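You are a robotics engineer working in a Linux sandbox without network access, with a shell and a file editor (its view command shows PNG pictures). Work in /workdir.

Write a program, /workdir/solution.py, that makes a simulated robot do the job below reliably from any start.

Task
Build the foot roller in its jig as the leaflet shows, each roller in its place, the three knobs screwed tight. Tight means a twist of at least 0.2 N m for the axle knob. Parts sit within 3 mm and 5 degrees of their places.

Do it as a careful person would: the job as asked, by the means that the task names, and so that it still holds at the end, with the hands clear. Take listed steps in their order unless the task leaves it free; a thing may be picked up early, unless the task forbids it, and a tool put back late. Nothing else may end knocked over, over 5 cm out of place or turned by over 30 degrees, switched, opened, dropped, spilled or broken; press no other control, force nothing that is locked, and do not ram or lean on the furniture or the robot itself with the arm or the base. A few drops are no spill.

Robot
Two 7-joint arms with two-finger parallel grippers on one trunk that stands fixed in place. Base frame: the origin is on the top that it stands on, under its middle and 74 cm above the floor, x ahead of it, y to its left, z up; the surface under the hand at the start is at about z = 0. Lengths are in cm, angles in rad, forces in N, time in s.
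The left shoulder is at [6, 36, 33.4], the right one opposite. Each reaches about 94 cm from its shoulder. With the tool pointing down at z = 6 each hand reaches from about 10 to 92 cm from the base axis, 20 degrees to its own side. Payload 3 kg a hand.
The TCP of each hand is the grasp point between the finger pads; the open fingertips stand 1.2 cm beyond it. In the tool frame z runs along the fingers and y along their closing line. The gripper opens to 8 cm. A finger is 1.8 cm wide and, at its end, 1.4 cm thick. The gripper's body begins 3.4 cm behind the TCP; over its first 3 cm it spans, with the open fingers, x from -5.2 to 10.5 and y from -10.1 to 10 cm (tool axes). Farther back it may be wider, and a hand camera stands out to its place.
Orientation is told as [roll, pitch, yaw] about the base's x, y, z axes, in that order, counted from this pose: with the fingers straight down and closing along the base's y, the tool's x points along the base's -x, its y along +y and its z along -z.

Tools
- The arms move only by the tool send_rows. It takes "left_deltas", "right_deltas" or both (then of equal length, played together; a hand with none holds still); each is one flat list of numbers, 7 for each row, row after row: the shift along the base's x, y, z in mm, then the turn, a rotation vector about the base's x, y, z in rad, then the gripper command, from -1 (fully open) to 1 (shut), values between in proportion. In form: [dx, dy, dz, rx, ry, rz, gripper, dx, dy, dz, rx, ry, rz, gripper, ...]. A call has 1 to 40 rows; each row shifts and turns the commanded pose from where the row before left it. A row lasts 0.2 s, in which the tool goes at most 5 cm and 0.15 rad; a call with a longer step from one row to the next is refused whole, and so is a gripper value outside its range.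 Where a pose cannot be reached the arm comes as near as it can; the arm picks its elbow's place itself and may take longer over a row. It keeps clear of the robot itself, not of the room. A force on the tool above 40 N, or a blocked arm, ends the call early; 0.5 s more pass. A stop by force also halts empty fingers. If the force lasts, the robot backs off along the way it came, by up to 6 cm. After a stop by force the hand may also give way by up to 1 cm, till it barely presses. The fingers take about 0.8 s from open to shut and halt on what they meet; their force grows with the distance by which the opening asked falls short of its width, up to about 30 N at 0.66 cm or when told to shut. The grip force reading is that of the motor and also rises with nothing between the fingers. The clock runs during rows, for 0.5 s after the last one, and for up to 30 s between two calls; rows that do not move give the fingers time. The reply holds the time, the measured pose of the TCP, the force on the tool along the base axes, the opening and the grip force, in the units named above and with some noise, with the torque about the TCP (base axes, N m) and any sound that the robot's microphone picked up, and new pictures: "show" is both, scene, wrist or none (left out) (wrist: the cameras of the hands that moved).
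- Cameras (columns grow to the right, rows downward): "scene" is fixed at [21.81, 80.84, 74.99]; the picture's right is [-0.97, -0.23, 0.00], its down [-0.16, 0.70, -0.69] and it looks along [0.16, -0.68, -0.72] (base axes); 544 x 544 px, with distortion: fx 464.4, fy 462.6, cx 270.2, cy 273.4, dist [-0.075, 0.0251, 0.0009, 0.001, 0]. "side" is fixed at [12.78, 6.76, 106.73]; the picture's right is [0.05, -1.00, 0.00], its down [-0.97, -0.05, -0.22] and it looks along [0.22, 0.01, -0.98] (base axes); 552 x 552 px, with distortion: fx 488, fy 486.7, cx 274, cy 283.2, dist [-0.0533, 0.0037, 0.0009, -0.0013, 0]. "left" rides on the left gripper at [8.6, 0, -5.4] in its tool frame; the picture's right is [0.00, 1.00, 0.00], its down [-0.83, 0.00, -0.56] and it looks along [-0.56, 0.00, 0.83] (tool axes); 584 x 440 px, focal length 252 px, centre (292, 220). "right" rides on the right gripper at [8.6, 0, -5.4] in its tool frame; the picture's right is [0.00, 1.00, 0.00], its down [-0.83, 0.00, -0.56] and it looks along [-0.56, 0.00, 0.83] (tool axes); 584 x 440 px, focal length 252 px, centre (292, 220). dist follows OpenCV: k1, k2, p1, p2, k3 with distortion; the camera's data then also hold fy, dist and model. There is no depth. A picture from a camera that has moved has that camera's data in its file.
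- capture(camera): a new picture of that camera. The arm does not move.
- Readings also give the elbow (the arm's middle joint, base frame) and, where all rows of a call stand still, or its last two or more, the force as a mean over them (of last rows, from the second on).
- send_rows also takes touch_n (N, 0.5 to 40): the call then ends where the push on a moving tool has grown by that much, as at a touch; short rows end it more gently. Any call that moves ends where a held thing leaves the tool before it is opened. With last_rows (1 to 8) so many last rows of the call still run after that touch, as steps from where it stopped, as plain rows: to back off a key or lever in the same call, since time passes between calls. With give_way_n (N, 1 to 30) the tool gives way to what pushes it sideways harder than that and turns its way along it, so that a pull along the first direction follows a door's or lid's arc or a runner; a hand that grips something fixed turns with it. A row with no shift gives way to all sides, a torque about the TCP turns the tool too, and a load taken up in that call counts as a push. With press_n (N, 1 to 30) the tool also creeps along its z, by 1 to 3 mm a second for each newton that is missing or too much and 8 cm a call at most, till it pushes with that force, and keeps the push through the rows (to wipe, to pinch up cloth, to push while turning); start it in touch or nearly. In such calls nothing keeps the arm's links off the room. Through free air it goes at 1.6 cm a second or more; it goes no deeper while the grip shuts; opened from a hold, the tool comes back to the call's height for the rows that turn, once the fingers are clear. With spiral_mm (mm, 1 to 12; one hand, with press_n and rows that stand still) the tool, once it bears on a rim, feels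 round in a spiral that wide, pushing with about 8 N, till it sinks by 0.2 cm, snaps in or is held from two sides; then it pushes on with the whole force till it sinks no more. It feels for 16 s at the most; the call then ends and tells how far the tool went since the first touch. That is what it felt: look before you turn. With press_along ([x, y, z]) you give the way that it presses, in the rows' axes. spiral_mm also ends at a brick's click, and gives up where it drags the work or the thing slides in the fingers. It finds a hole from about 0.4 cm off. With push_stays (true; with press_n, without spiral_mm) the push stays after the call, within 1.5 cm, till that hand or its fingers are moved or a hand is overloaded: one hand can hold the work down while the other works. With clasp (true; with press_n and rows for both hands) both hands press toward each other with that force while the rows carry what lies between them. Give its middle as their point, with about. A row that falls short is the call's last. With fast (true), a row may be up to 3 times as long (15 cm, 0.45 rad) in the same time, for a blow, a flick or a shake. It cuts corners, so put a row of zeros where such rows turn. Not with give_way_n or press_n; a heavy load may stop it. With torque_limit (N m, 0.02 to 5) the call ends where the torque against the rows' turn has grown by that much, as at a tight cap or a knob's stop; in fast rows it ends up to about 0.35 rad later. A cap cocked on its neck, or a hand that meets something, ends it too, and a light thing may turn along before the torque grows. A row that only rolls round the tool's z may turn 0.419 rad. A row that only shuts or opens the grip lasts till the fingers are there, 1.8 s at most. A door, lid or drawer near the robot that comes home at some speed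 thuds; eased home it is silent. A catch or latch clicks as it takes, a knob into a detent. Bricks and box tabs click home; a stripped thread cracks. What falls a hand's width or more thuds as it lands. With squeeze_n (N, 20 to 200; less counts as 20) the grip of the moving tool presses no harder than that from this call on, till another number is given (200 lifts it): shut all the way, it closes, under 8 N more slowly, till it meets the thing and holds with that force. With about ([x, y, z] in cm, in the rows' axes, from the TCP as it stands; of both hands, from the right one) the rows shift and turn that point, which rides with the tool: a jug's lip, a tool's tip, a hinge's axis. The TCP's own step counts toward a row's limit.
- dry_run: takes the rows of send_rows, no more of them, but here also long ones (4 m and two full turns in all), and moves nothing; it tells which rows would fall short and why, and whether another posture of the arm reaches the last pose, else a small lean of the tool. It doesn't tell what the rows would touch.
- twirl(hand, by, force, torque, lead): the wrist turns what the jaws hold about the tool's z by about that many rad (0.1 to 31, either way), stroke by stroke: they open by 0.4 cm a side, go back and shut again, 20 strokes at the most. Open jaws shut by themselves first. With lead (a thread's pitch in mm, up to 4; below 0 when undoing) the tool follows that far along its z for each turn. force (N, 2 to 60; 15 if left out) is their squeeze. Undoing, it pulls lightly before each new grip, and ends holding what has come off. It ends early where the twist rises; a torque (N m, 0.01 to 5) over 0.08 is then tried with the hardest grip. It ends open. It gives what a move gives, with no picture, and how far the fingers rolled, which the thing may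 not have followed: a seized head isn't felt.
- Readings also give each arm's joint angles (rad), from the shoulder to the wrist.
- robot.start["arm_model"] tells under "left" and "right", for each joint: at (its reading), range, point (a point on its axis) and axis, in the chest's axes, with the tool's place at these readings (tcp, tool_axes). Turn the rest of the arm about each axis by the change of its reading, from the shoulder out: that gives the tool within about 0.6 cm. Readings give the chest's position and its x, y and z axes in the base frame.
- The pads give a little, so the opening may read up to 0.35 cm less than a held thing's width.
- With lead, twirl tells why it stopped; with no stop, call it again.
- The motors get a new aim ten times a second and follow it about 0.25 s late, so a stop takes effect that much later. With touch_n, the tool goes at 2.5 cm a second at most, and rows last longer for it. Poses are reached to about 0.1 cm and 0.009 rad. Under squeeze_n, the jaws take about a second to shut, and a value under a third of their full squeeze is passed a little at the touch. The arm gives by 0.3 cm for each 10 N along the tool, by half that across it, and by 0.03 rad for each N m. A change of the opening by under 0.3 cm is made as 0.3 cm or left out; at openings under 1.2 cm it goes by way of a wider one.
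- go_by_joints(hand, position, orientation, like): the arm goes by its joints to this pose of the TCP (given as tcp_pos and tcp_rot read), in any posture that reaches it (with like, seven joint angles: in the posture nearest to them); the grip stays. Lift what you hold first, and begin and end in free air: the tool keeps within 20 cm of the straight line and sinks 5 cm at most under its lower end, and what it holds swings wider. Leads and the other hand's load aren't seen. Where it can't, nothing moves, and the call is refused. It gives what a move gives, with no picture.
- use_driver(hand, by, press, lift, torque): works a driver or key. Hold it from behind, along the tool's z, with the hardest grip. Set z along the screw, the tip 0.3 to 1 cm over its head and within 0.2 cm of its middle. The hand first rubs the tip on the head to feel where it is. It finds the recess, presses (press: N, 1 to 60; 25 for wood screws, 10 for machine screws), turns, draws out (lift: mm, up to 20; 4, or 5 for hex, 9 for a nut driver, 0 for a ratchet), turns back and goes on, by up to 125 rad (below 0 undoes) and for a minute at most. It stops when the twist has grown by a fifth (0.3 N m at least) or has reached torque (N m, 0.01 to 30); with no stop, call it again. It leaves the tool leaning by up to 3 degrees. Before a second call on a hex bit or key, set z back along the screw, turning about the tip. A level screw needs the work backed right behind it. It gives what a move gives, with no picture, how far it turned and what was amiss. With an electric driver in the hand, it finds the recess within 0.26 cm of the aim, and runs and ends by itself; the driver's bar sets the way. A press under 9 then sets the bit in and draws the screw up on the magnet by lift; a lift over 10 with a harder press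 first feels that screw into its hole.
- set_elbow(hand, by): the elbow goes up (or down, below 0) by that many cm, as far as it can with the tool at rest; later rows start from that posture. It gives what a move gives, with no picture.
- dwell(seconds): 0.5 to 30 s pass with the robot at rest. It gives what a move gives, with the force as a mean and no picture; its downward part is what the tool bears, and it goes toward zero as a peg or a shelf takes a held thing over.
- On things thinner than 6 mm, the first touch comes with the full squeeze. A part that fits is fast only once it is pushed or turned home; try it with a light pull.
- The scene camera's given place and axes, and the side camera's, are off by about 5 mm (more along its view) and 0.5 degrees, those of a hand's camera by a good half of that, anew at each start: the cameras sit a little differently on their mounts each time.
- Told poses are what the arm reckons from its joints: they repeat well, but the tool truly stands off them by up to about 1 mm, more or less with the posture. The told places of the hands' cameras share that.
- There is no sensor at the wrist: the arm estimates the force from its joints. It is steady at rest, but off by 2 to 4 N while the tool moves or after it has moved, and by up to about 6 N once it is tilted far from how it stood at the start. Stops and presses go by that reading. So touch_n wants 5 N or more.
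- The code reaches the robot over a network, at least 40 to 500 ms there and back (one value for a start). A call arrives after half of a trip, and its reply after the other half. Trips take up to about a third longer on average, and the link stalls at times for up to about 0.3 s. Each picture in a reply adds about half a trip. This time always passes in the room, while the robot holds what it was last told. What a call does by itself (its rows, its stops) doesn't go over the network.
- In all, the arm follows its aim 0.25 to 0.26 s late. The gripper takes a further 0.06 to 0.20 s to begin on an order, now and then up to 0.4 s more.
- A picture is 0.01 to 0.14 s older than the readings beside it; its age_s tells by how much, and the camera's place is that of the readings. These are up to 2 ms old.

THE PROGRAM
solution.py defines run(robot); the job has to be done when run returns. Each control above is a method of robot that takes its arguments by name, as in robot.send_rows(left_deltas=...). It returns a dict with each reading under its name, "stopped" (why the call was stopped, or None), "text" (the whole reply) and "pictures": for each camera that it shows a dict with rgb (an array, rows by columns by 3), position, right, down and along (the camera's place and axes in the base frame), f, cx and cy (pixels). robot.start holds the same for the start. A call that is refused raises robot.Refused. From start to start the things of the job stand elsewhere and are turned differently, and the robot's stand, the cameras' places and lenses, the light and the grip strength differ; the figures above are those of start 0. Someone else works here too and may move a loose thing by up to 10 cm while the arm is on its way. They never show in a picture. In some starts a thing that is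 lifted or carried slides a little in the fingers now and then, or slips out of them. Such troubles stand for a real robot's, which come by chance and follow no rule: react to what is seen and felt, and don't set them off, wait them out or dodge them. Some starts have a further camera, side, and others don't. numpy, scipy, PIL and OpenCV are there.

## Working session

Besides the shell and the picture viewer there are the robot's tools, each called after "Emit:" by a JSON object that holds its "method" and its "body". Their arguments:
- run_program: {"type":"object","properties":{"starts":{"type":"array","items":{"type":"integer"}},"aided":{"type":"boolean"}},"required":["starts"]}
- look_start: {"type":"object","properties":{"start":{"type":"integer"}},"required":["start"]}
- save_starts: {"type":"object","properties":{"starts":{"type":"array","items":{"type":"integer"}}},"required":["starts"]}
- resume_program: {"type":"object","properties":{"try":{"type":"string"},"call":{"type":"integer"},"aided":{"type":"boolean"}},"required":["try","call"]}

Start 0 reads:
t: 0.0
left_tcp_pos: [53.89, 36.56, 31.08]
left_tcp_rot: [0.0, 0.0, 0.0]
left_ft_force: [0.0, 0.0, 0.0]
left_moment: [0.0, 0.0, 0.0]
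left_finger_gap: 8.0
left_finger_force: 0.0
left_joint angles: [-0.01, -0.18, 0.0, 2.332, 0.0, 0.99, -0.012]
left_elbow: [8.52, 36.0, 66.0]
right_tcp_pos: [55.31, -15.67, 24.64]
right_tcp_rot: [0.0, 0.0, 0.0]
right_ft_force: [0.0, 0.0, 0.0]
right_moment: [0.0, 0.0, 0.0]
right_finger_gap: 8.0
right_finger_force: 0.0
right_joint angles: [0.298, 0.063, 0.093, 2.227, -0.007, 0.85, 0.396]
right_elbow: [15.49, -32.31, 64.4]
chest position: [0.02, -0.0, 33.39]
chest axes: [[1.0, 0.0, 0.0], [0.0, 1.0, 0.0], [0.0, 0.0, 1.0]]
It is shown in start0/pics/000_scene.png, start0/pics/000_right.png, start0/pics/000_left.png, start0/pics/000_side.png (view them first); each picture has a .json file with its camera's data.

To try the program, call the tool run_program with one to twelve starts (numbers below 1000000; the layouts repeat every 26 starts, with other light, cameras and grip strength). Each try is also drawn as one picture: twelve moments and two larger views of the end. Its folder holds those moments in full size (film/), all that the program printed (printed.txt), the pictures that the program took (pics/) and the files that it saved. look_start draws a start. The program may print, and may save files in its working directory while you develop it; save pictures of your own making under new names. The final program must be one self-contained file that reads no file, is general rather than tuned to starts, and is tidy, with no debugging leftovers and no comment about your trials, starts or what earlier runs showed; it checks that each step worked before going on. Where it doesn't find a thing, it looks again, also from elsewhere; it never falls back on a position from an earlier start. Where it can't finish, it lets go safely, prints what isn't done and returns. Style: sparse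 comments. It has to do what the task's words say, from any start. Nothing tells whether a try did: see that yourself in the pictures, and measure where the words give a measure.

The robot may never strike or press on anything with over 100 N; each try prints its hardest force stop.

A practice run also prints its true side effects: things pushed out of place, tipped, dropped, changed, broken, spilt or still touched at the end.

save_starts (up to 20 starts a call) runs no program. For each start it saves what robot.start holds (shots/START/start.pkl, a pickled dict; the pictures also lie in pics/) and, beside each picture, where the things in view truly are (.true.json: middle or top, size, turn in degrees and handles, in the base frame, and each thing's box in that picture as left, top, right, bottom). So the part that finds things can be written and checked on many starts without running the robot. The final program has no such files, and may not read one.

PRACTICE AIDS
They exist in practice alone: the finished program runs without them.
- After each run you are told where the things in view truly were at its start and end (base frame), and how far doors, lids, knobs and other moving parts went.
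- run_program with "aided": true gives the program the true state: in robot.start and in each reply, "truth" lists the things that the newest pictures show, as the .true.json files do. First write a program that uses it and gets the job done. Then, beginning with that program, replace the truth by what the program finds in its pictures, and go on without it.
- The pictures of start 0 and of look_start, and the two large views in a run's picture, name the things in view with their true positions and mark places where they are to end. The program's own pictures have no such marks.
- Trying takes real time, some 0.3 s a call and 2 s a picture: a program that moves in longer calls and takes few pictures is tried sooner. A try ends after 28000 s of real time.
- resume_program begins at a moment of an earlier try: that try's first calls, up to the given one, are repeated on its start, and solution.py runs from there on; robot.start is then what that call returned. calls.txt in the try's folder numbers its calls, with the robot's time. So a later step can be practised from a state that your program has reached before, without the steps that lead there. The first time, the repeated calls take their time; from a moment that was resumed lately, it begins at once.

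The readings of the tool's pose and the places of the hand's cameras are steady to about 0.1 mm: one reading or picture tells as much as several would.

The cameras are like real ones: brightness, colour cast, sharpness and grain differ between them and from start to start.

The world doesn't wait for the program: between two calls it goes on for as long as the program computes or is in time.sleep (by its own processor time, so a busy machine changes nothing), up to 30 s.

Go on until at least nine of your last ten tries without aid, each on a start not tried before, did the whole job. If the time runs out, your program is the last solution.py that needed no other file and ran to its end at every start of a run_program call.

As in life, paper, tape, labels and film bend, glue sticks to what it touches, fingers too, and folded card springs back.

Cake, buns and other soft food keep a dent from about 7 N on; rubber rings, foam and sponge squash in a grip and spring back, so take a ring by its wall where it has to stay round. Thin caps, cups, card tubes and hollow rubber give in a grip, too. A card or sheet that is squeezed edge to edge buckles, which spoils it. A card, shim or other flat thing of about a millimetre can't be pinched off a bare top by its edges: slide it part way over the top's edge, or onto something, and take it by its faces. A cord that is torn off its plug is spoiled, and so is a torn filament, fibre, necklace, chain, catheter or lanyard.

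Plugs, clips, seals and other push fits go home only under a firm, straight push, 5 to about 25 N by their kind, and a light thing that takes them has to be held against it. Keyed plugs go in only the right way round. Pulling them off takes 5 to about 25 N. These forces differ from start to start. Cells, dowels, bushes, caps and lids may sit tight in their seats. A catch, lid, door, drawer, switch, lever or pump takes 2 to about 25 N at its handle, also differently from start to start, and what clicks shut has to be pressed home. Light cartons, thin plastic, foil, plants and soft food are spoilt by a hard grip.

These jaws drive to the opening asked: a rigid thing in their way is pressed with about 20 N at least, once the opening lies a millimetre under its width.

```bash
cd /workdir; ls -laR . | head -60; cat start0/pics/*.json; nproc; free -g; python3 -c "import cv2, scipy, numpy; print(cv2.__version__, scipy.__version__, numpy.__version__)"
```

```text
.:
total 16
drwxr-xr-x  4 agent agent 4096 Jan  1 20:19 .
drwxr-xr-x 22 root  root  4096 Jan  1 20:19 ..
drwxr-xr-x  2 agent agent 4096 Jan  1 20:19 pics
drwxr-xr-x  3 agent agent 4096 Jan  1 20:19 start0

./pics:
total 8
drwxr-xr-x 2 agent agent 4096 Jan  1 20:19 .
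drwxr-xr-x 4 agent agent 4096 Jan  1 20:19 ..

./start0:
total 12
drwxr-xr-x 3 agent agent 4096 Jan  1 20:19 .
drwxr-xr-x 4 agent agent 4096 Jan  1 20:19 ..
drwxr-xr-x 2 agent agent 4096 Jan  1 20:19 pics

./start0/pics:
total 1512
drwxr-xr-x 2 agent agent   4096 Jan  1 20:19 .
drwxr-xr-x 3 agent agent   4096 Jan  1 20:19 ..
-rw-r--r-- 1 agent agent    193 Jan  1  1970 000_left.json
-rw-r--r-- 1 agent agent 329038 Jan  1  1970 000_left.png
-rw-r--r-- 1 agent agent    193 Jan  1  1970 000_right.json
-rw-r--r-- 1 agent agent 299582 Jan  1  1970 000_right.png
-rw-r--r-- 1 agent agent    266 Jan  1  1970 000_scene.json
-rw-r--r-- 1 agent agent 412875 Jan  1  1970 000_scene.png
-rw-r--r-- 1 agent agent    272 Jan  1  1970 000_side.json
-rw-r--r-- 1 agent agent 471931 Jan  1  1970 000_side.png
{"position": [45.29, 36.54, 36.53], "right": [-0.0002, 1.0, 0.0004], "down": [0.8279, -0.0001, 0.5609], "along": [0.5609, 0.0004, -0.8279], "f": 251.7, "cx": 292.0, "cy": 220.0, "age_s": 0.042}{"position": [46.68, -15.6, 29.91], "right": [-0.0001, 1.0, 0.0007], "down": [0.8271, -0.0003, 0.5621], "along": [0.5621, 0.0007, -0.8271], "f": 251.7, "cx": 292.0, "cy": 220.0, "age_s": 0.049}{"position": [21.81, 80.84, 74.99], "right": [-0.9736, -0.2281, 0.0], "down": [-0.164, 0.7, -0.695], "along": [0.1585, -0.6767, -0.719], "f": 464.4, "cx": 270.2, "cy": 273.4, "fy": 462.6, "dist": [-0.075, 0.0251, 0.0009, 0.001, 0], "model": "radial", "age_s": 0.093}{"position": [12.78, 6.76, 106.73], "right": [0.0535, -0.9986, 0.0], "down": [-0.975, -0.0522, -0.216], "along": [0.2157, 0.0115, -0.9764], "f": 488.0, "cx": 274.0, "cy": 283.2, "fy": 486.7, "dist": [-0.0533, 0.0037, 0.0009, -0.0013, 0], "model": "radial", "age_s": 0.086}2
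               total        used        free      shared  buff/cache   available
Mem:               3           0           3           0           0           3
Swap:              0           0           0
4.12.0 1.16.1 2.3.5
```

View /workdir/start0/pics/000_scene.png

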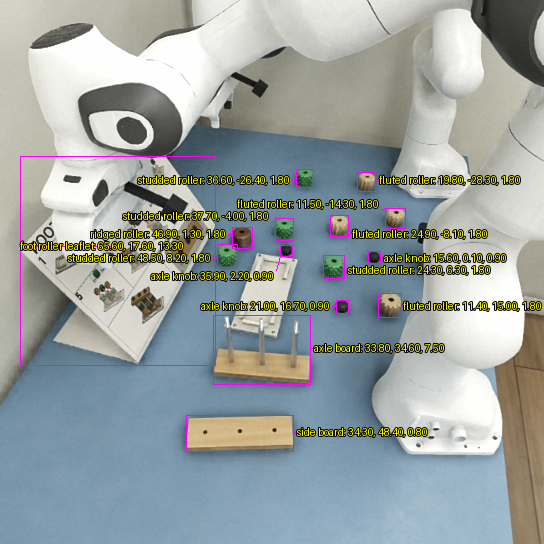

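View /workdir/start0/pics/000_right.png

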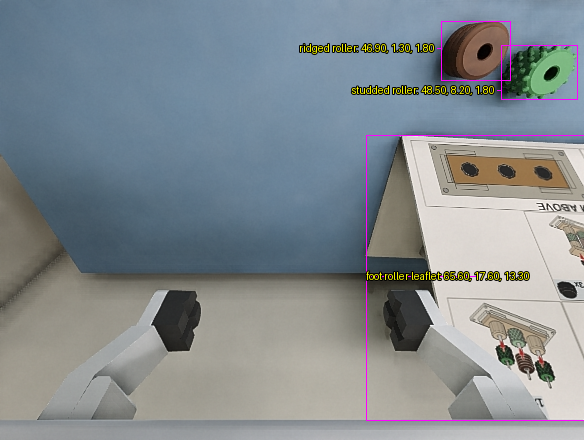

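View /workdir/start0/pics/000_left.png

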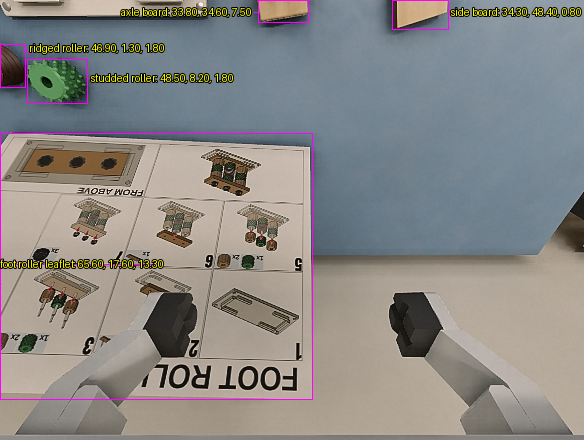

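View /workdir/start0/pics/000_side.png

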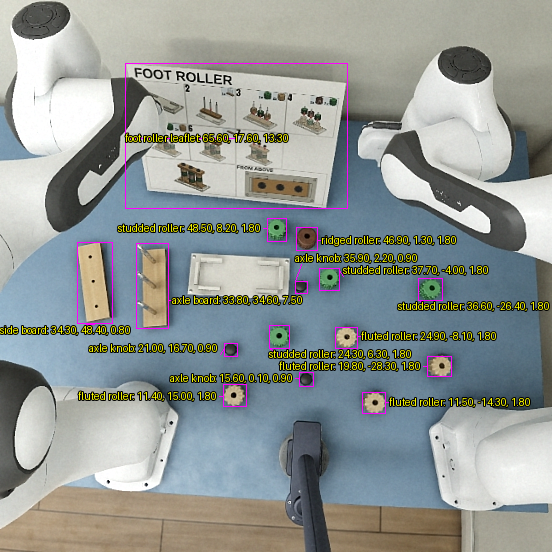

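Emit:
{"method": "save_starts", "body": {"starts": [0,1,2,3,4,5,6,7,8,9,10,11,12,13,14,15,16,17,18,19]}}

```text
shots/0: start.pkl, pics/000_scene.true.json, pics/000_right.true.json, pics/000_left.true.json, pics/000_side.true.json
shots/1: start.pkl, pics/000_scene.true.json, pics/000_right.true.json, pics/000_left.true.json, pics/000_side.true.json
shots/2: start.pkl, pics/000_scene.true.json, pics/000_right.true.json, pics/000_left.true.json, pics/000_side.true.json
shots/3: start.pkl, pics/000_scene.true.json, pics/000_right.true.json, pics/000_left.true.json, pics/000_side.true.json
shots/4: start.pkl, pics/000_scene.true.json, pics/000_right.true.json, pics/000_left.true.json, pics/000_side.true.json
shots/5: start.pkl, pics/000_scene.true.json, pics/000_right.true.json, pics/000_left.true.json, pics/000_side.true.json
shots/6: start.pkl, pics/000_scene.true.json, pics/000_right.true.json, pics/000_left.true.json, pics/000_side.true.json
shots/7: start.pkl, pics/000_scene.true.json, pics/000_right.true.json, pics/000_left.true.json, pics/000_side.true.json
shots/8: start.pkl, pics/000_scene.true.json, pics/000_right.true.json, pics/000_left.true.json, pics/000_side.true.json
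shots/9: start.pkl, pics/000_scene.true.json, pics/000_right.true.json, pics/000_left.true.json, pics/000_side.true.json
shots/10: start.pkl, pics/000_scene.true.json, pics/000_right.true.json, pics/000_left.true.json, pics/000_side.true.json
shots/11: start.pkl, pics/000_scene.true.json, pics/000_right.true.json, pics/000_left.true.json, pics/000_side.true.json
shots/12: start.pkl, pics/000_scene.true.json, pics/000_right.true.json, pics/000_left.true.json, pics/000_side.true.json
shots/13: start.pkl, pics/000_scene.true.json, pics/000_right.true.json, pics/000_left.true.json, pics/000_side.true.json
shots/14: start.pkl, pics/000_scene.true.json, pics/000_right.true.json, pics/000_left.true.json, pics/000_side.true.json
shots/15: start.pkl, pics/000_scene.true.json, pics/000_right.true.json, pics/000_left.true.json, pics/000_side.true.json
shots/16: start.pkl, pics/000_scene.true.json, pics/000_right.true.json, pics/000_left.true.json, pics/000_side.true.json
shots/17: start.pkl, pics/000_scene.true.json, pics/000_right.true.json, pics/000_left.true.json, pics/000_side.true.json
shots/18: start.pkl, pics/000_scene.true.json, pics/000_right.true.json, pics/000_left.true.json, pics/000_side.true.json
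shots/19: start.pkl, pics/000_scene.true.json, pics/000_right.true.json, pics/000_left.true.json, pics/000_side.true.json
```

Emit:
{"method": "save_starts", "body": {"starts": [20,21,22,23,24,25,26,27,28,29,30,31,32,33,34,35,36,37,38,39]}}

```text
shots/20: start.pkl, pics/000_scene.true.json, pics/000_right.true.json, pics/000_left.true.json, pics/000_side.true.json
shots/21: start.pkl, pics/000_scene.true.json, pics/000_right.true.json, pics/000_left.true.json, pics/000_side.true.json
shots/22: start.pkl, pics/000_scene.true.json, pics/000_right.true.json, pics/000_left.true.json, pics/000_side.true.json
shots/23: start.pkl, pics/000_scene.true.json, pics/000_right.true.json, pics/000_left.true.json, pics/000_side.true.json
shots/24: start.pkl, pics/000_scene.true.json, pics/000_right.true.json, pics/000_left.true.json, pics/000_side.true.json
shots/25: start.pkl, pics/000_scene.true.json, pics/000_right.true.json, pics/000_left.true.json, pics/000_side.true.json
shots/26: start.pkl, pics/000_scene.true.json, pics/000_right.true.json, pics/000_left.true.json, pics/000_side.true.json
shots/27: start.pkl, pics/000_scene.true.json, pics/000_right.true.json, pics/000_left.true.json, pics/000_side.true.json
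shots/28: start.pkl, pics/000_scene.true.json, pics/000_right.true.json, pics/000_left.true.json, pics/000_side.true.json
shots/29: start.pkl, pics/000_scene.true.json, pics/000_right.true.json, pics/000_left.true.json, pics/000_side.true.json
shots/30: start.pkl, pics/000_scene.true.json, pics/000_right.true.json, pics/000_left.true.json, pics/000_side.true.json
shots/31: start.pkl, pics/000_scene.true.json, pics/000_right.true.json, pics/000_left.true.json, pics/000_side.true.json
shots/32: start.pkl, pics/000_scene.true.json, pics/000_right.true.json, pics/000_left.true.json, pics/000_side.true.json
shots/33: start.pkl, pics/000_scene.true.json, pics/000_right.true.json, pics/000_left.true.json, pics/000_side.true.json
shots/34: start.pkl, pics/000_scene.true.json, pics/000_right.true.json, pics/000_left.true.json, pics/000_side.true.json
shots/35: start.pkl, pics/000_scene.true.json, pics/000_right.true.json, pics/000_left.true.json, pics/000_side.true.json
shots/36: start.pkl, pics/000_scene.true.json, pics/000_right.true.json, pics/000_left.true.json, pics/000_side.true.json
shots/37: start.pkl, pics/000_scene.true.json, pics/000_right.true.json, pics/000_left.true.json, pics/000_side.true.json
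shots/38: start.pkl, pics/000_scene.true.json, pics/000_right.true.json, pics/000_left.true.json, pics/000_side.true.json
shots/39: start.pkl, pics/000_scene.true.json, pics/000_right.true.json, pics/000_left.true.json, pics/000_side.true.json
```

```bash
cd /workdir; ls -R shots/0; cat shots/0/pics/000_side.true.json; python3 -c "
import pickle
s=pickle.load(open('shots/0/start.pkl','rb'))
for k,v in s.items():
    if k=='pictures':
        for c,p in v.items(): print(c,{a:(b if a!='rgb' else b.shape) for a,b in p.items()})
    else: print(k,repr(v))
"
```

```text
shots/0:
pics
start.pkl

shots/0/pics:
000_left.json
000_left.png
000_left.true.json
000_right.json
000_right.png
000_right.true.json
000_scene.json
000_scene.png
000_scene.true.json
000_side.json
000_side.png
000_side.true.json
{"time_s": 0.0, "things": [{"name": "axle board", "centre": [33.8, 34.6, 7.5], "size": [17.6, 5.2, 15.0], "yaw": -173.0, "tilt": 0, "foot_top_z": [0.0, 15.1], "box": [136, 243, 168, 328]}, {"name": "side board", "centre": [34.3, 48.4, 0.8], "size": [17.6, 5.2, 1.6], "yaw": 15.0, "tilt": 0, "foot_top_z": [0.0, 1.6], "box": [77, 242, 112, 323]}, {"name": "fluted roller", "centre": [24.9, -8.1, 1.8], "size": [4.4, 4.4, 3.6], "yaw": 139.0, "tilt": 0, "foot_top_z": [0.0, 3.6], "box": [335, 327, 357, 348]}, {"name": "studded roller", "centre": [36.6, -26.4, 1.8], "size": [4.4, 4.4, 3.6], "yaw": 96.0, "tilt": 0, "foot_top_z": [0.0, 3.6], "box": [418, 278, 442, 300]}, {"name": "fluted roller", "centre": [19.8, -28.3, 1.8], "size": [4.4, 4.4, 3.6], "yaw": 54.0, "tilt": 0, "foot_top_z": [0.0, 3.6], "box": [427, 356, 451, 376]}, {"name": "studded roller", "centre": [37.7, -4.0, 1.8], "size": [4.4, 4.4, 3.6], "yaw": 166.0, "tilt": 0, "foot_top_z": [0.0, 3.6], "box": [319, 268, 339, 290]}, {"name":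 "ridged roller", "centre": [46.9, 1.3, 1.8], "size": [4.4, 4.4, 3.6], "yaw": -2.0, "tilt": 0, "foot_top_z": [0.0, 3.6], "box": [296, 227, 317, 250]}, {"name": "studded roller", "centre": [24.3, 6.3, 1.8], "size": [4.4, 4.4, 3.6], "yaw": 34.0, "tilt": 0, "foot_top_z": [0.0, 3.6], "box": [269, 325, 289, 348]}, {"name": "fluted roller", "centre": [11.4, 15.0, 1.8], "size": [4.4, 4.4, 3.6], "yaw": 180.0, "tilt": 0, "foot_top_z": [0.0, 3.6], "box": [223, 384, 246, 406]}, {"name": "studded roller", "centre": [48.5, 8.2, 1.8], "size": [4.4, 4.4, 3.6], "yaw": 161.0, "tilt": 0, "foot_top_z": [0.0, 3.6], "box": [267, 218, 286, 241]}, {"name": "fluted roller", "centre": [11.5, -14.3, 1.8], "size": [4.4, 4.4, 3.6], "yaw": 163.0, "tilt": 0, "foot_top_z": [0.0, 3.6], "box": [362, 392, 385, 413]}, {"name": "axle knob", "centre": [15.6, 0.1, 0.9], "size": [2.8, 2.8, 1.7], "yaw": -144.0, "tilt": 0, "foot_top_z": [0.0, 1.7], "box": [299, 372, 313, 386]}, {"name": "axle knob", "centre": [21.0, 16.7, 0.9], "size": [2.8, 2.8, 1.7], "yaw": -109.0, "tilt": 0, "foot_top_z": [0.0, 1.7], "box": [224, 343, 237, 356]}, {"name": "axle knob", "centre": [35.9, 2.2, 0.9], "size": [2.8, 2.8, 1.7], "yaw": 163.0, "tilt": 0, "foot_top_z": [0.0, 1.7], "box": [295, 281, 307, 293]}, {"name": "foot roller leaflet", "centre": [65.6, 17.6, 13.3], "size": [42.0, 19.3, 26.5], "yaw": -93.0, "tilt": 0, "foot_top_z": [0.0, 26.5], "box": [125, 63, 347, 208]}]}stopped None
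text 't: 0.0\nleft_tcp_pos: [53.89, 36.56, 31.08]\nleft_tcp_rot: [0.0, 0.0, 0.0]\nleft_ft_force: [0.0, 0.0, 0.0]\nleft_moment: [0.0, 0.0, 0.0]\nleft_finger_gap: 8.0\nleft_finger_force: 0.0\nleft_joint angles: [-0.01, -0.18, 0.0, 2.332, 0.0, 0.99, -0.012]\nleft_elbow: [8.52, 36.0, 66.0]\nright_tcp_pos: [55.31, -15.67, 24.64]\nright_tcp_rot: [0.0, 0.0, 0.0]\nright_ft_force: [0.0, 0.0, 0.0]\nright_moment: [0.0, 0.0, 0.0]\nright_finger_gap: 8.0\nright_finger_force: 0.0\nright_joint angles: [0.298, 0.063, 0.093, 2.227, -0.007, 0.85, 0.396]\nright_elbow: [15.49, -32.31, 64.4]\nchest position: [0.02, -0.0, 33.39]\nchest axes: [[1.0, 0.0, 0.0], [0.0, 1.0, 0.0], [0.0, 0.0, 1.0]]'
t 0.0
left_tcp_pos [53.89, 36.56, 31.08]
left_tcp_rot [0.0, 0.0, 0.0]
left_ft_force [0.0, 0.0, 0.0]
left_moment [0.0, 0.0, 0.0]
left_finger_gap 8.0
left_finger_force 0.0
left_joint angles [-0.01, -0.18, 0.0, 2.332, 0.0, 0.99, -0.012]
left_elbow [8.52, 36.0, 66.0]
right_tcp_pos [55.31, -15.67, 24.64]
right_tcp_rot [0.0, 0.0, 0.0]
right_ft_force [0.0, 0.0, 0.0]
right_moment [0.0, 0.0, 0.0]
right_finger_gap 8.0
right_finger_force 0.0
right_joint angles [0.298, 0.063, 0.093, 2.227, -0.007, 0.85, 0.396]
right_elbow [15.49, -32.31, 64.4]
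chest position [0.02, -0.0, 33.39]
chest axes [[1.0, 0.0, 0.0], [0.0, 1.0, 0.0], [0.0, 0.0, 1.0]]
scene {'position': array([21.81, 80.84, 74.99]), 'right': array([-0.9736, -0.2281,  0.    ]), 'down': array([-0.164,  0.7  , -0.695]), 'along': array([ 0.1585, -0.6767, -0.719 ]), 'f': 464.4, 'cx': 270.2, 'cy': 273.4, 'fy': 462.6, 'dist': array([-0.075 ,  0.0251,  0.0009,  0.001 ,  0.    ]), 'model': 'radial', 'age_s': 0.093, 'rgb': (544, 544, 3)}
right {'position': array([ 46.68, -15.6 ,  29.91]), 'right': array([-1.e-04,  1.e+00,  7.e-04]), 'down': array([ 8.271e-01, -3.000e-04,  5.621e-01]), 'along': array([ 5.621e-01,  7.000e-04, -8.271e-01]), 'f': 251.7, 'cx': 292.0, 'cy': 220.0, 'age_s': 0.049, 'rgb': (440, 584, 3)}
left {'position': array([45.29, 36.54, 36.53]), 'right': array([-2.e-04,  1.e+00,  4.e-04]), 'down': array([ 8.279e-01, -1.000e-04,  5.609e-01]), 'along': array([ 5.609e-01,  4.000e-04, -8.279e-01]), 'f': 251.7, 'cx': 292.0, 'cy': 220.0, 'age_s': 0.042, 'rgb': (440, 584, 3)}
side {'position': array([ 12.78,   6.76, 106.73]), 'right': array([ 0.0535, -0.9986,  0.    ]), 'down': array([-0.975 , -0.0522, -0.216 ]), 'along': array([ 0.2157,  0.0115, -0.9764]), 'f': 488.0, 'cx': 274.0, 'cy': 283.2, 'fy': 486.7, 'dist': array([-0.0533,  0.0037,  0.0009, -0.0013,  0.    ]), 'model': 'radial', 'age_s': 0.086, 'rgb': (552, 552, 3)}
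arm_model {'left': {'at': [-0.01134, -0.17925, -0.00035, 2.33124, -0.00017, 0.9903, -0.01134], 'range': [[-2.86234, 2.86234], [-1.72788, 1.72788], [-2.86234, 2.86234], [0.10472, 3.03687], [-2.86234, 2.86234], [-0.57596, 3.12414], [-3.64774, 2.07694]], 'point': [[6.0, 36.0, 0.0], [6.0, 36.0, 0.0], [0.36, 35.94, 31.1], [8.48, 36.03, 32.57], [45.11, 36.46, 18.38], [45.11, 36.46, 18.38], [53.9, 36.56, 7.68]], 'axis': [[0.0, 0.0, -1.0], [-0.0113, 0.9999, 0.0], [0.1783, 0.002, -0.984], [-0.0116, 0.9999, -0.0001], [-0.8358, -0.0097, 0.549], [-0.0116, 0.9999, 0.0], [0.0005, 0.0, 1.0]], 'slides': [False, False, False, False, False, False, False], 'tcp': [53.89, 36.56, -2.32], 'tool_axes': [[-1.0, -0.0002, 0.0005], [-0.0002, 1.0, 0.0], [-0.0005, 0.0, -1.0]]}, 'right': {'at': [0.29932, 0.06248, 0.09198, 2.22791, -0.00785, 0.85067, 0.39619], 'range': [[-2.86234, 2.86234], [-1.72788, 1.72788], [-2.86234, 2.86234], [0.10472, 3.03687], [-2.86234, 2.86234], [-0.57596, 3.12414], [-3.64774, 2.07694]], 'point': [[6.0, -36.0, 0.0], [6.0, -36.0, 0.0], [7.89, -35.42, 31.54], [15.5, -32.28, 31.03], [47.19, -19.09, 11.93], [47.19, -19.09, 11.93], [55.31, -15.7, 1.24]], 'axis': [[0.0, 0.0, 1.0], [-0.2949, 0.9555, 0.0], [0.0597, 0.0184, 0.998], [-0.3811, 0.9245, 0.0057], [0.694, 0.2902, -0.6589], [-0.3859, 0.9225, -0.0001], [0.0008, 0.0002, -1.0]], 'slides': [False, False, False, False, False, False, False], 'tcp': [55.32, -15.69, -8.76], 'tool_axes': [[-1.0, 0.0, -0.0008], [0.0, 1.0, 0.0002], [0.0008, 0.0002, -1.0]]}}
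```

```bash
cd /workdir; mkdir -p v; cat > mont.py <<'E'
import sys,pickle,numpy as np,cv2
def load(i): return pickle.load(open(f'shots/{i}/start.pkl','rb'))
def mont(ims,cols):
    h=max(i.shape[0] for i in ims); w=max(i.shape[1] for i in ims)
    rows=(len(ims)+cols-1)//cols
    o=np.zeros((rows*h,cols*w,3),np.uint8)
    for k,i in enumerate(ims):
        o[k//cols*h:k//cols*h+i.shape[0],k%cols*w:k%cols*w+i.shape[1]]=i
    return o
def save(n,im): cv2.imwrite(n,im[:,:,::-1])
E
python3 -c "
from mont import *
import json
for i in range(40):
    s=load(i)
    T={}
    th=[]
    for c in s['pictures']:
        for t in json.load(open(f'shots/{i}/pics/000_{c}.true.json'))['things']:
            T[(t['name'],tuple(t['centre']))]=t
    from collections import Counter
    print(i,list(s['pictures']),s['left_tcp_pos'],s['right_tcp_pos'],s['pictures']['scene']['position'],dict(Counter(k[0][:4] for k in T)))
    for k,t in T.items():
        if 'board' in k[0] or 'leaf' in k[0] or 'jig' in k[0]: print('     ',k,t['yaw'],t['size'])
ims=[load(i)['pictures']['scene']['rgb'] for i in range(12)]
save('v/a.png',mont(ims,4))
"
```

```text
0 ['scene', 'right', 'left', 'side'] [53.89, 36.56, 31.08] [55.31, -15.67, 24.64] [21.81 80.84 74.99] {'axle': 4, 'side': 1, 'flut': 4, 'stud': 4, 'ridg': 1, 'foot': 1}
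      ('axle board', (33.8, 34.6, 7.5)) -173.0 [17.6, 5.2, 15.0]
      ('side board', (34.3, 48.4, 0.8)) 15.0 [17.6, 5.2, 1.6]
      ('foot roller leaflet', (65.6, 17.6, 13.3)) -93.0 [42.0, 19.3, 26.5]
1 ['scene', 'right', 'left', 'side'] [55.56, 6.76, 28.24] [56.65, -34.01, 25.2] [16.13 72.6  66.79] {'axle': 4, 'side': 1, 'flut': 4, 'stud': 4, 'ridg': 1, 'foot': 1}
      ('axle board', (17.9, 15.1, 7.5)) -59.0 [17.6, 5.2, 15.0]
      ('side board', (49.8, 25.0, 0.8)) 105.0 [17.6, 5.2, 1.6]
      ('foot roller leaflet', (64.9, -9.1, 13.3)) -95.0 [42.0, 19.3, 26.5]
2 ['scene', 'right', 'left', 'side'] [51.21, 18.23, 33.5] [57.99, -30.47, 32.61] [ 5.64 71.36 73.27] {'axle': 4, 'side': 1, 'flut': 4, 'stud': 4, 'ridg': 1, 'foot': 1}
      ('axle board', (23.3, 18.2, 7.5)) -150.0 [17.6, 5.2, 15.0]
      ('side board', (41.4, 31.8, 0.8)) -10.0 [17.6, 5.2, 1.6]
      ('foot roller leaflet', (65.6, 17.3, 13.3)) -90.0 [42.0, 19.3, 26.5]
3 ['scene', 'right', 'left', 'side'] [64.51, -1.8, 24.22] [33.3, -45.17, 32.21] [-8.96 21.54 88.66] {'axle': 4, 'side': 1, 'flut': 4, 'stud': 4, 'ridg': 1, 'foot': 1}
      ('axle board', (16.2, 6.3, 7.5)) 166.0 [17.6, 5.2, 15.0]
      ('side board', (38.0, 5.8, 0.8)) 150.0 [17.6, 5.2, 1.6]
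      ('foot roller leaflet', (64.9, -22.1, 13.3)) -86.0 [42.0, 19.3, 26.5]
4 ['scene', 'right', 'left', 'side'] [44.31, 45.45, 34.74] [48.52, -0.74, 31.48] [-25.82 -29.55  92.52] {'axle': 4, 'side': 1, 'flut': 4, 'stud': 4, 'ridg': 1, 'foot': 1}
      ('axle board', (25.5, 55.3, 7.5)) -79.0 [17.6, 5.2, 15.0]
      ('side board', (38.8, 41.5, 0.8)) 68.0 [17.6, 5.2, 1.6]
      ('foot roller leaflet', (66.1, 15.0, 13.3)) -89.0 [42.0, 19.3, 26.5]
5 ['scene', 'right', 'left', 'side'] [65.32, 23.05, 29.52] [54.52, -19.83, 30.65] [43.81 68.06 86.17] {'axle': 4, 'side': 1, 'flut': 4, 'stud': 4, 'ridg': 1, 'foot': 1}
      ('axle board', (14.3, 17.6, 7.5)) 128.0 [17.6, 5.2, 15.0]
      ('side board', (36.3, 34.6, 0.8)) 88.0 [17.6, 5.2, 1.6]
      ('foot roller leaflet', (63.8, 4.3, 13.3)) -89.0 [42.0, 19.3, 26.5]
6 ['scene', 'right', 'left', 'side'] [55.56, 6.7, 33.95] [52.83, -41.58, 28.32] [28.96 70.83 88.09] {'axle': 4, 'side': 1, 'flut': 4, 'stud': 4, 'ridg': 1, 'foot': 1}
      ('axle board', (10.3, 23.7, 7.5)) 15.0 [17.6, 5.2, 15.0]
      ('side board', (32.8, 34.5, 0.8)) -113.0 [17.6, 5.2, 1.6]
      ('foot roller leaflet', (61.4, 10.2, 13.3)) -93.0 [42.0, 19.3, 26.5]
7 ['scene', 'right', 'left', 'side'] [51.2, 37.32, 23.85] [58.06, -11.62, 30.4] [-19.91 -37.35  92.73] {'axle': 4, 'side': 1, 'flut': 4, 'stud': 4, 'ridg': 1, 'foot': 1}
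      ('axle board', (25.4, 38.7, 7.5)) -69.0 [17.6, 5.2, 15.0]
      ('side board', (41.7, 39.3, 0.8)) 64.0 [17.6, 5.2, 1.6]
      ('foot roller leaflet', (63.5, 20.8, 13.3)) -88.0 [42.0, 19.3, 26.5]
8 ['scene', 'right', 'left', 'side'] [58.69, -1.1, 28.28] [42.57, -49.63, 29.99] [-28.5   -5.3   83.65] {'axle': 4, 'side': 1, 'flut': 4, 'stud': 4, 'ridg': 1, 'foot': 1}
      ('axle board', (4.3, -14.8, 7.5)) -102.0 [17.6, 5.2, 15.0]
      ('side board', (29.1, 8.9, 0.8)) 141.0 [17.6, 5.2, 1.6]
      ('foot roller leaflet', (59.3, 3.9, 13.3)) -45.0 [42.0, 19.3, 26.5]
9 ['scene', 'right', 'left', 'side'] [56.17, -10.28, 26.37] [6.85, -77.88, 34.78] [-9.48 38.46 70.63] {'axle': 4, 'side': 1, 'flut': 4, 'stud': 4, 'ridg': 1, 'foot': 1}
      ('axle board', (18.0, 6.2, 7.5)) 5.0 [17.6, 5.2, 15.0]
      ('side board', (44.8, -0.2, 0.8)) 134.0 [17.6, 5.2, 1.6]
      ('foot roller leaflet', (65.5, -30.9, 13.3)) -87.0 [42.0, 19.3, 26.5]
10 ['scene', 'right', 'left', 'side'] [48.05, 50.68, 32.19] [59.17, 2.53, 33.0] [ 64.49 -47.49  81.91] {'axle': 4, 'side': 1, 'flut': 4, 'stud': 4, 'ridg': 1, 'foot': 1}
      ('axle board', (24.4, 37.3, 7.5)) 96.0 [17.6, 5.2, 15.0]
      ('side board', (35.7, 41.2, 0.8)) -86.0 [17.6, 5.2, 1.6]
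      ('foot roller leaflet', (60.9, 24.1, 13.3)) -72.0 [42.0, 19.3, 26.5]
11 ['scene', 'right', 'left', 'side'] [40.18, 51.28, 29.28] [59.6, 5.74, 25.17] [-15.09 -31.5   96.99] {'axle': 4, 'side': 1, 'flut': 4, 'stud': 4, 'ridg': 1, 'foot': 1}
      ('axle board', (26.5, 28.8, 7.5)) -111.0 [17.6, 5.2, 15.0]
      ('side board', (35.6, 47.6, 0.8)) 10.0 [17.6, 5.2, 1.6]
      ('foot roller leaflet', (67.1, 11.8, 13.3)) -89.0 [42.0, 19.3, 26.5]
12 ['scene', 'right', 'left', 'side'] [43.17, 47.83, 26.57] [58.33, 3.05, 30.02] [ -2.39 -27.33  89.26] {'axle': 4, 'side': 1, 'flut': 4, 'stud': 4, 'ridg': 1, 'foot': 1}
      ('axle board', (25.5, 35.8, 7.5)) 117.0 [17.6, 5.2, 15.0]
      ('side board', (21.0, 54.9, 0.8)) -165.0 [17.6, 5.2, 1.6]
      ('foot roller leaflet', (66.1, 18.5, 13.3)) -88.0 [42.0, 19.3, 26.5]
13 ['scene', 'right', 'left', 'side'] [64.83, 14.89, 30.51] [53.95, -36.11, 26.57] [62.73 74.52 64.62] {'axle': 4, 'side': 1, 'flut': 4, 'stud': 4, 'ridg': 1, 'foot': 1}
      ('axle board', (49.5, 13.0, 7.5)) -81.0 [17.6, 5.2, 15.0]
      ('side board', (33.4, 31.8, 0.8)) -81.0 [17.6, 5.2, 1.6]
      ('foot roller leaflet', (66.1, 8.4, 13.3)) -90.0 [42.0, 19.3, 26.5]
14 ['scene', 'right', 'left', 'side'] [61.67, 12.85, 34.09] [55.61, -39.67, 31.83] [-9.63  0.52 88.93] {'axle': 4, 'side': 1, 'flut': 4, 'stud': 4, 'ridg': 1, 'foot': 1}
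      ('axle board', (28.2, 36.0, 7.5)) -88.0 [17.6, 5.2, 15.0]
      ('side board', (48.1, 33.1, 0.8)) 27.0 [17.6, 5.2, 1.6]
      ('foot roller leaflet', (55.0, 0.6, 13.3)) -88.0 [42.0, 19.3, 26.5]
15 ['scene', 'right', 'left', 'side'] [67.72, 14.12, 29.5] [48.38, -35.51, 34.77] [59.59 64.22 73.91] {'axle': 4, 'side': 1, 'flut': 4, 'stud': 4, 'ridg': 1, 'foot': 1}
      ('axle board', (17.7, 27.0, 7.5)) 88.0 [17.6, 5.2, 15.0]
      ('side board', (41.2, 31.6, 0.8)) 14.0 [17.6, 5.2, 1.6]
      ('foot roller leaflet', (65.0, 14.2, 13.3)) -89.0 [42.0, 19.3, 26.5]
16 ['scene', 'right', 'left', 'side'] [53.07, 26.19, 25.21] [59.7, -18.68, 29.73] [20.1  89.07 64.6 ] {'axle': 4, 'side': 1, 'flut': 4, 'stud': 4, 'ridg': 1, 'foot': 1}
      ('axle board', (26.8, 41.8, 7.5)) -107.0 [17.6, 5.2, 15.0]
      ('side board', (21.3, 21.6, 0.8)) 2.0 [17.6, 5.2, 1.6]
      ('foot roller leaflet', (57.9, 9.2, 13.3)) -91.0 [42.0, 19.3, 26.5]
17 ['scene', 'right', 'left', 'side'] [39.17, 55.15, 24.5] [58.09, 6.13, 34.56] [ 44.16 -43.3   90.98] {'axle': 4, 'side': 1, 'flut': 4, 'stud': 4, 'ridg': 1, 'foot': 1}
      ('axle board', (27.1, 51.2, 7.5)) -126.0 [17.6, 5.2, 15.0]
      ('side board', (42.8, 39.7, 0.8)) 94.0 [17.6, 5.2, 1.6]
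      ('foot roller leaflet', (66.5, 12.1, 13.3)) -88.0 [42.0, 19.3, 26.5]
18 ['scene', 'right', 'left', 'side'] [57.07, 6.89, 30.16] [52.79, -43.0, 29.13] [ 39.07 113.42  85.61] {'axle': 4, 'side': 1, 'flut': 4, 'stud': 4, 'ridg': 1, 'foot': 1}
      ('axle board', (27.4, 34.4, 7.5)) -94.0 [17.6, 5.2, 15.0]
      ('side board', (47.4, 14.3, 0.8)) -81.0 [17.6, 5.2, 1.6]
      ('foot roller leaflet', (65.2, 9.1, 13.3)) -93.0 [42.0, 19.3, 26.5]
19 ['scene', 'right', 'left', 'side'] [48.25, -4.61, 24.89] [6.82, -77.99, 26.86] [ 52.27 -86.61  95.53] {'axle': 4, 'side': 1, 'flut': 4, 'stud': 4, 'ridg': 1, 'foot': 1}
      ('axle board', (20.3, 7.0, 7.5)) 27.0 [17.6, 5.2, 15.0]
      ('side board', (40.3, 9.6, 0.8)) 62.0 [17.6, 5.2, 1.6]
      ('foot roller leaflet', (63.6, -20.2, 13.3)) -87.0 [42.0, 19.3, 26.5]
20 ['scene', 'right', 'left', 'side'] [49.17, 30.58, 31.52] [58.34, -11.34, 28.4] [16.34 80.29 76.92] {'axle': 4, 'side': 1, 'flut': 4, 'stud': 4, 'ridg': 1, 'foot': 1}
      ('axle board', (27.3, 41.9, 7.5)) -71.0 [17.6, 5.2, 15.0]
      ('side board', (46.8, 43.9, 0.8)) -54.0 [17.6, 5.2, 1.6]
      ('foot roller leaflet', (58.4, 6.0, 13.3)) -90.0 [42.0, 19.3, 26.5]
21 ['scene', 'right', 'left', 'side'] [57.91, 10.32, 32.48] [49.01, -38.93, 29.73] [-20.49  39.76  84.86] {'axle': 4, 'side': 1, 'flut': 4, 'stud': 4, 'ridg': 1, 'foot': 1}
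      ('axle board', (17.0, 14.6, 7.5)) 4.0 [17.6, 5.2, 15.0]
      ('side board', (42.4, 20.7, 0.8)) -87.0 [17.6, 5.2, 1.6]
      ('foot roller leaflet', (62.0, -9.0, 13.3)) -90.0 [42.0, 19.3, 26.5]
22 ['scene', 'right', 'left', 'side'] [61.01, 7.34, 31.32] [54.04, -42.67, 25.06] [ 39.83  90.13 103.02] {'axle': 4, 'side': 1, 'flut': 4, 'stud': 4, 'ridg': 1, 'foot': 1}
      ('axle board', (21.7, 27.9, 7.5)) -81.0 [17.6, 5.2, 15.0]
      ('side board', (46.1, 24.2, 0.8)) -103.0 [17.6, 5.2, 1.6]
      ('foot roller leaflet', (66.3, -10.3, 13.3)) -88.0 [42.0, 19.3, 26.5]
23 ['scene', 'right', 'left', 'side'] [57.51, -9.09, 34.04] [6.86, -77.96, 27.81] [ 65.67 -83.88  84.52] {'axle': 4, 'side': 1, 'flut': 4, 'stud': 4, 'ridg': 1, 'foot': 1}
      ('axle board', (27.7, 3.6, 7.5)) 88.0 [17.6, 5.2, 15.0]
      ('side board', (36.7, 4.2, 0.8)) -94.0 [17.6, 5.2, 1.6]
      ('foot roller leaflet', (63.2, -31.6, 13.3)) -98.0 [42.0, 19.3, 26.5]
24 ['scene', 'right', 'left', 'side'] [50.98, 41.92, 34.63] [62.28, -6.09, 29.57] [15.26 70.65 79.04] {'axle': 4, 'side': 1, 'flut': 4, 'stud': 4, 'ridg': 1, 'foot': 1}
      ('axle board', (22.1, 35.8, 7.5)) 62.0 [17.6, 5.2, 15.0]
      ('side board', (47.1, 24.7, 0.8)) 98.0 [17.6, 5.2, 1.6]
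      ('foot roller leaflet', (66.0, 6.4, 13.3)) -91.0 [42.0, 19.3, 26.5]
25 ['scene', 'right', 'left', 'side'] [61.38, 32.21, 26.86] [64.64, -20.73, 31.0] [ 30.28 104.69  97.32] {'axle': 4, 'side': 1, 'flut': 4, 'stud': 4, 'ridg': 1, 'foot': 1}
      ('axle board', (26.9, 36.5, 7.5)) -162.0 [17.6, 5.2, 15.0]
      ('side board', (46.0, 34.5, 0.8)) 97.0 [17.6, 5.2, 1.6]
      ('foot roller leaflet', (64.8, 14.0, 13.3)) -90.0 [42.0, 19.3, 26.5]
26 ['scene', 'right', 'left', 'side'] [51.82, 31.49, 30.18] [60.34, -11.85, 30.84] [26.03 90.5  61.61] {'axle': 4, 'side': 1, 'flut': 4, 'stud': 4, 'ridg': 1, 'foot': 1}
      ('axle board', (33.8, 34.6, 7.5)) -173.0 [17.6, 5.2, 15.0]
      ('side board', (34.3, 48.4, 0.8)) 15.0 [17.6, 5.2, 1.6]
      ('foot roller leaflet', (65.6, 17.6, 13.3)) -93.0 [42.0, 19.3, 26.5]
27 ['scene', 'right', 'left', 'side'] [52.33, 12.32, 32.57] [56.34, -37.12, 27.68] [38.08 73.48 64.88] {'axle': 4, 'side': 1, 'flut': 4, 'stud': 4, 'ridg': 1, 'foot': 1}
      ('axle board', (17.9, 15.1, 7.5)) -59.0 [17.6, 5.2, 15.0]
      ('side board', (49.8, 25.0, 0.8)) 105.0 [17.6, 5.2, 1.6]
      ('foot roller leaflet', (64.9, -9.1, 13.3)) -95.0 [42.0, 19.3, 26.5]
28 ['scene', 'right', 'left', 'side'] [63.65, 21.84, 34.09] [50.89, -28.13, 24.46] [53.   71.97 65.5 ] {'axle': 4, 'side': 1, 'flut': 4, 'stud': 4, 'ridg': 1, 'foot': 1}
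      ('axle board', (23.3, 18.2, 7.5)) -150.0 [17.6, 5.2, 15.0]
      ('side board', (41.4, 31.8, 0.8)) -10.0 [17.6, 5.2, 1.6]
      ('foot roller leaflet', (65.6, 17.3, 13.3)) -90.0 [42.0, 19.3, 26.5]
29 ['scene', 'right', 'left', 'side'] [52.38, -4.07, 27.68] [36.38, -52.54, 33.44] [-28.78  27.52  75.95] {'axle': 4, 'side': 1, 'flut': 4, 'stud': 4, 'ridg': 1, 'foot': 1}
      ('axle board', (16.2, 6.3, 7.5)) 166.0 [17.6, 5.2, 15.0]
      ('side board', (38.0, 5.8, 0.8)) 150.0 [17.6, 5.2, 1.6]
      ('foot roller leaflet', (64.9, -22.1, 13.3)) -86.0 [42.0, 19.3, 26.5]
30 ['scene', 'right', 'left', 'side'] [44.96, 49.79, 24.98] [48.5, 1.08, 31.76] [-22.72 -42.71  83.58] {'axle': 4, 'side': 1, 'flut': 4, 'stud': 4, 'ridg': 1, 'foot': 1}
      ('axle board', (25.5, 55.3, 7.5)) -79.0 [17.6, 5.2, 15.0]
      ('side board', (38.8, 41.5, 0.8)) 68.0 [17.6, 5.2, 1.6]
      ('foot roller leaflet', (66.1, 15.0, 13.3)) -89.0 [42.0, 19.3, 26.5]
31 ['scene', 'right', 'left', 'side'] [63.43, 19.87, 25.79] [50.88, -22.09, 25.4] [28.08 79.42 75.53] {'axle': 4, 'side': 1, 'flut': 4, 'stud': 4, 'ridg': 1, 'foot': 1}
      ('axle board', (14.3, 17.6, 7.5)) 128.0 [17.6, 5.2, 15.0]
      ('side board', (36.3, 34.6, 0.8)) 88.0 [17.6, 5.2, 1.6]
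      ('foot roller leaflet', (63.8, 4.4, 13.3)) -89.0 [42.0, 19.3, 26.5]
32 ['scene', 'right', 'left', 'side'] [48.39, 3.26, 25.18] [49.53, -45.43, 27.95] [ 7.35 73.2  84.67] {'axle': 4, 'side': 1, 'flut': 4, 'stud': 4, 'ridg': 1, 'foot': 1}
      ('axle board', (10.3, 23.7, 7.5)) 15.0 [17.6, 5.2, 15.0]
      ('side board', (32.8, 34.5, 0.8)) -113.0 [17.6, 5.2, 1.6]
      ('foot roller leaflet', (61.4, 10.2, 13.3)) -93.0 [42.0, 19.3, 26.5]
33 ['scene', 'right', 'left', 'side'] [45.34, 39.37, 32.72] [54.93, -8.0, 26.52] [27.03 90.03 72.29] {'axle': 4, 'side': 1, 'flut': 4, 'stud': 4, 'ridg': 1, 'foot': 1}
      ('axle board', (25.4, 38.7, 7.5)) -69.0 [17.6, 5.2, 15.0]
      ('side board', (41.7, 39.3, 0.8)) 64.0 [17.6, 5.2, 1.6]
      ('foot roller leaflet', (63.5, 20.8, 13.3)) -88.0 [42.0, 19.3, 26.5]
34 ['scene', 'right', 'left', 'side'] [54.33, -2.6, 29.52] [48.19, -48.35, 29.16] [-32.47  -5.69  79.37] {'axle': 4, 'side': 1, 'flut': 4, 'stud': 4, 'ridg': 1, 'foot': 1}
      ('axle board', (4.3, -14.8, 7.5)) -102.0 [17.6, 5.2, 15.0]
      ('side board', (29.1, 8.9, 0.8)) 141.0 [17.6, 5.2, 1.6]
      ('foot roller leaflet', (59.3, 3.9, 13.3)) -45.0 [42.0, 19.3, 26.5]
35 ['scene', 'right', 'left', 'side'] [55.81, -5.09, 32.81] [6.86, -77.98, 31.09] [-11.48  21.81  87.15] {'axle': 4, 'side': 1, 'flut': 4, 'stud': 4, 'ridg': 1, 'foot': 1}
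      ('axle board', (18.0, 6.2, 7.5)) 5.0 [17.6, 5.2, 15.0]
      ('side board', (44.8, -0.2, 0.8)) 134.0 [17.6, 5.2, 1.6]
      ('foot roller leaflet', (65.5, -30.9, 13.3)) -87.0 [42.0, 19.3, 26.5]
36 ['scene', 'right', 'left', 'side'] [46.51, 50.58, 28.53] [56.51, 3.87, 33.07] [ 59.09 -41.71  87.38] {'axle': 4, 'side': 1, 'flut': 4, 'stud': 4, 'ridg': 1, 'foot': 1}
      ('axle board', (24.4, 37.3, 7.5)) 96.0 [17.6, 5.2, 15.0]
      ('side board', (35.7, 41.2, 0.8)) -86.0 [17.6, 5.2, 1.6]
      ('foot roller leaflet', (60.9, 24.1, 13.3)) -72.0 [42.0, 19.3, 26.5]
37 ['scene', 'right', 'left', 'side'] [39.85, 54.11, 26.49] [48.53, 1.02, 34.4] [59.   64.46 95.47] {'axle': 4, 'side': 1, 'flut': 4, 'stud': 4, 'ridg': 1, 'foot': 1}
      ('axle board', (26.5, 28.8, 7.5)) -111.0 [17.6, 5.2, 15.0]
      ('side board', (35.5, 47.6, 0.8)) 10.0 [17.6, 5.2, 1.6]
      ('foot roller leaflet', (67.1, 11.8, 13.3)) -89.0 [42.0, 19.3, 26.5]
38 ['scene', 'right', 'left', 'side'] [46.43, 48.47, 31.05] [55.79, 4.61, 31.68] [-10.09 -18.49  90.95] {'axle': 4, 'side': 1, 'flut': 4, 'stud': 4, 'ridg': 1, 'foot': 1}
      ('axle board', (25.5, 35.8, 7.5)) 117.0 [17.6, 5.2, 15.0]
      ('side board', (21.0, 54.9, 0.8)) -165.0 [17.6, 5.2, 1.6]
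      ('foot roller leaflet', (66.1, 18.5, 13.3)) -88.0 [42.0, 19.3, 26.5]
39 ['scene', 'right', 'left', 'side'] [67.64, 17.29, 33.99] [52.63, -38.83, 29.25] [47.55 65.16 82.1 ] {'axle': 4, 'side': 1, 'flut': 4, 'stud': 4, 'ridg': 1, 'foot': 1}
      ('axle board', (49.5, 13.0, 7.5)) -81.0 [17.6, 5.2, 15.0]
      ('side board', (33.4, 31.8, 0.8)) -81.0 [17.6, 5.2, 1.6]
      ('foot roller leaflet', (66.1, 8.4, 13.3)) -90.0 [42.0, 19.3, 26.5]
```

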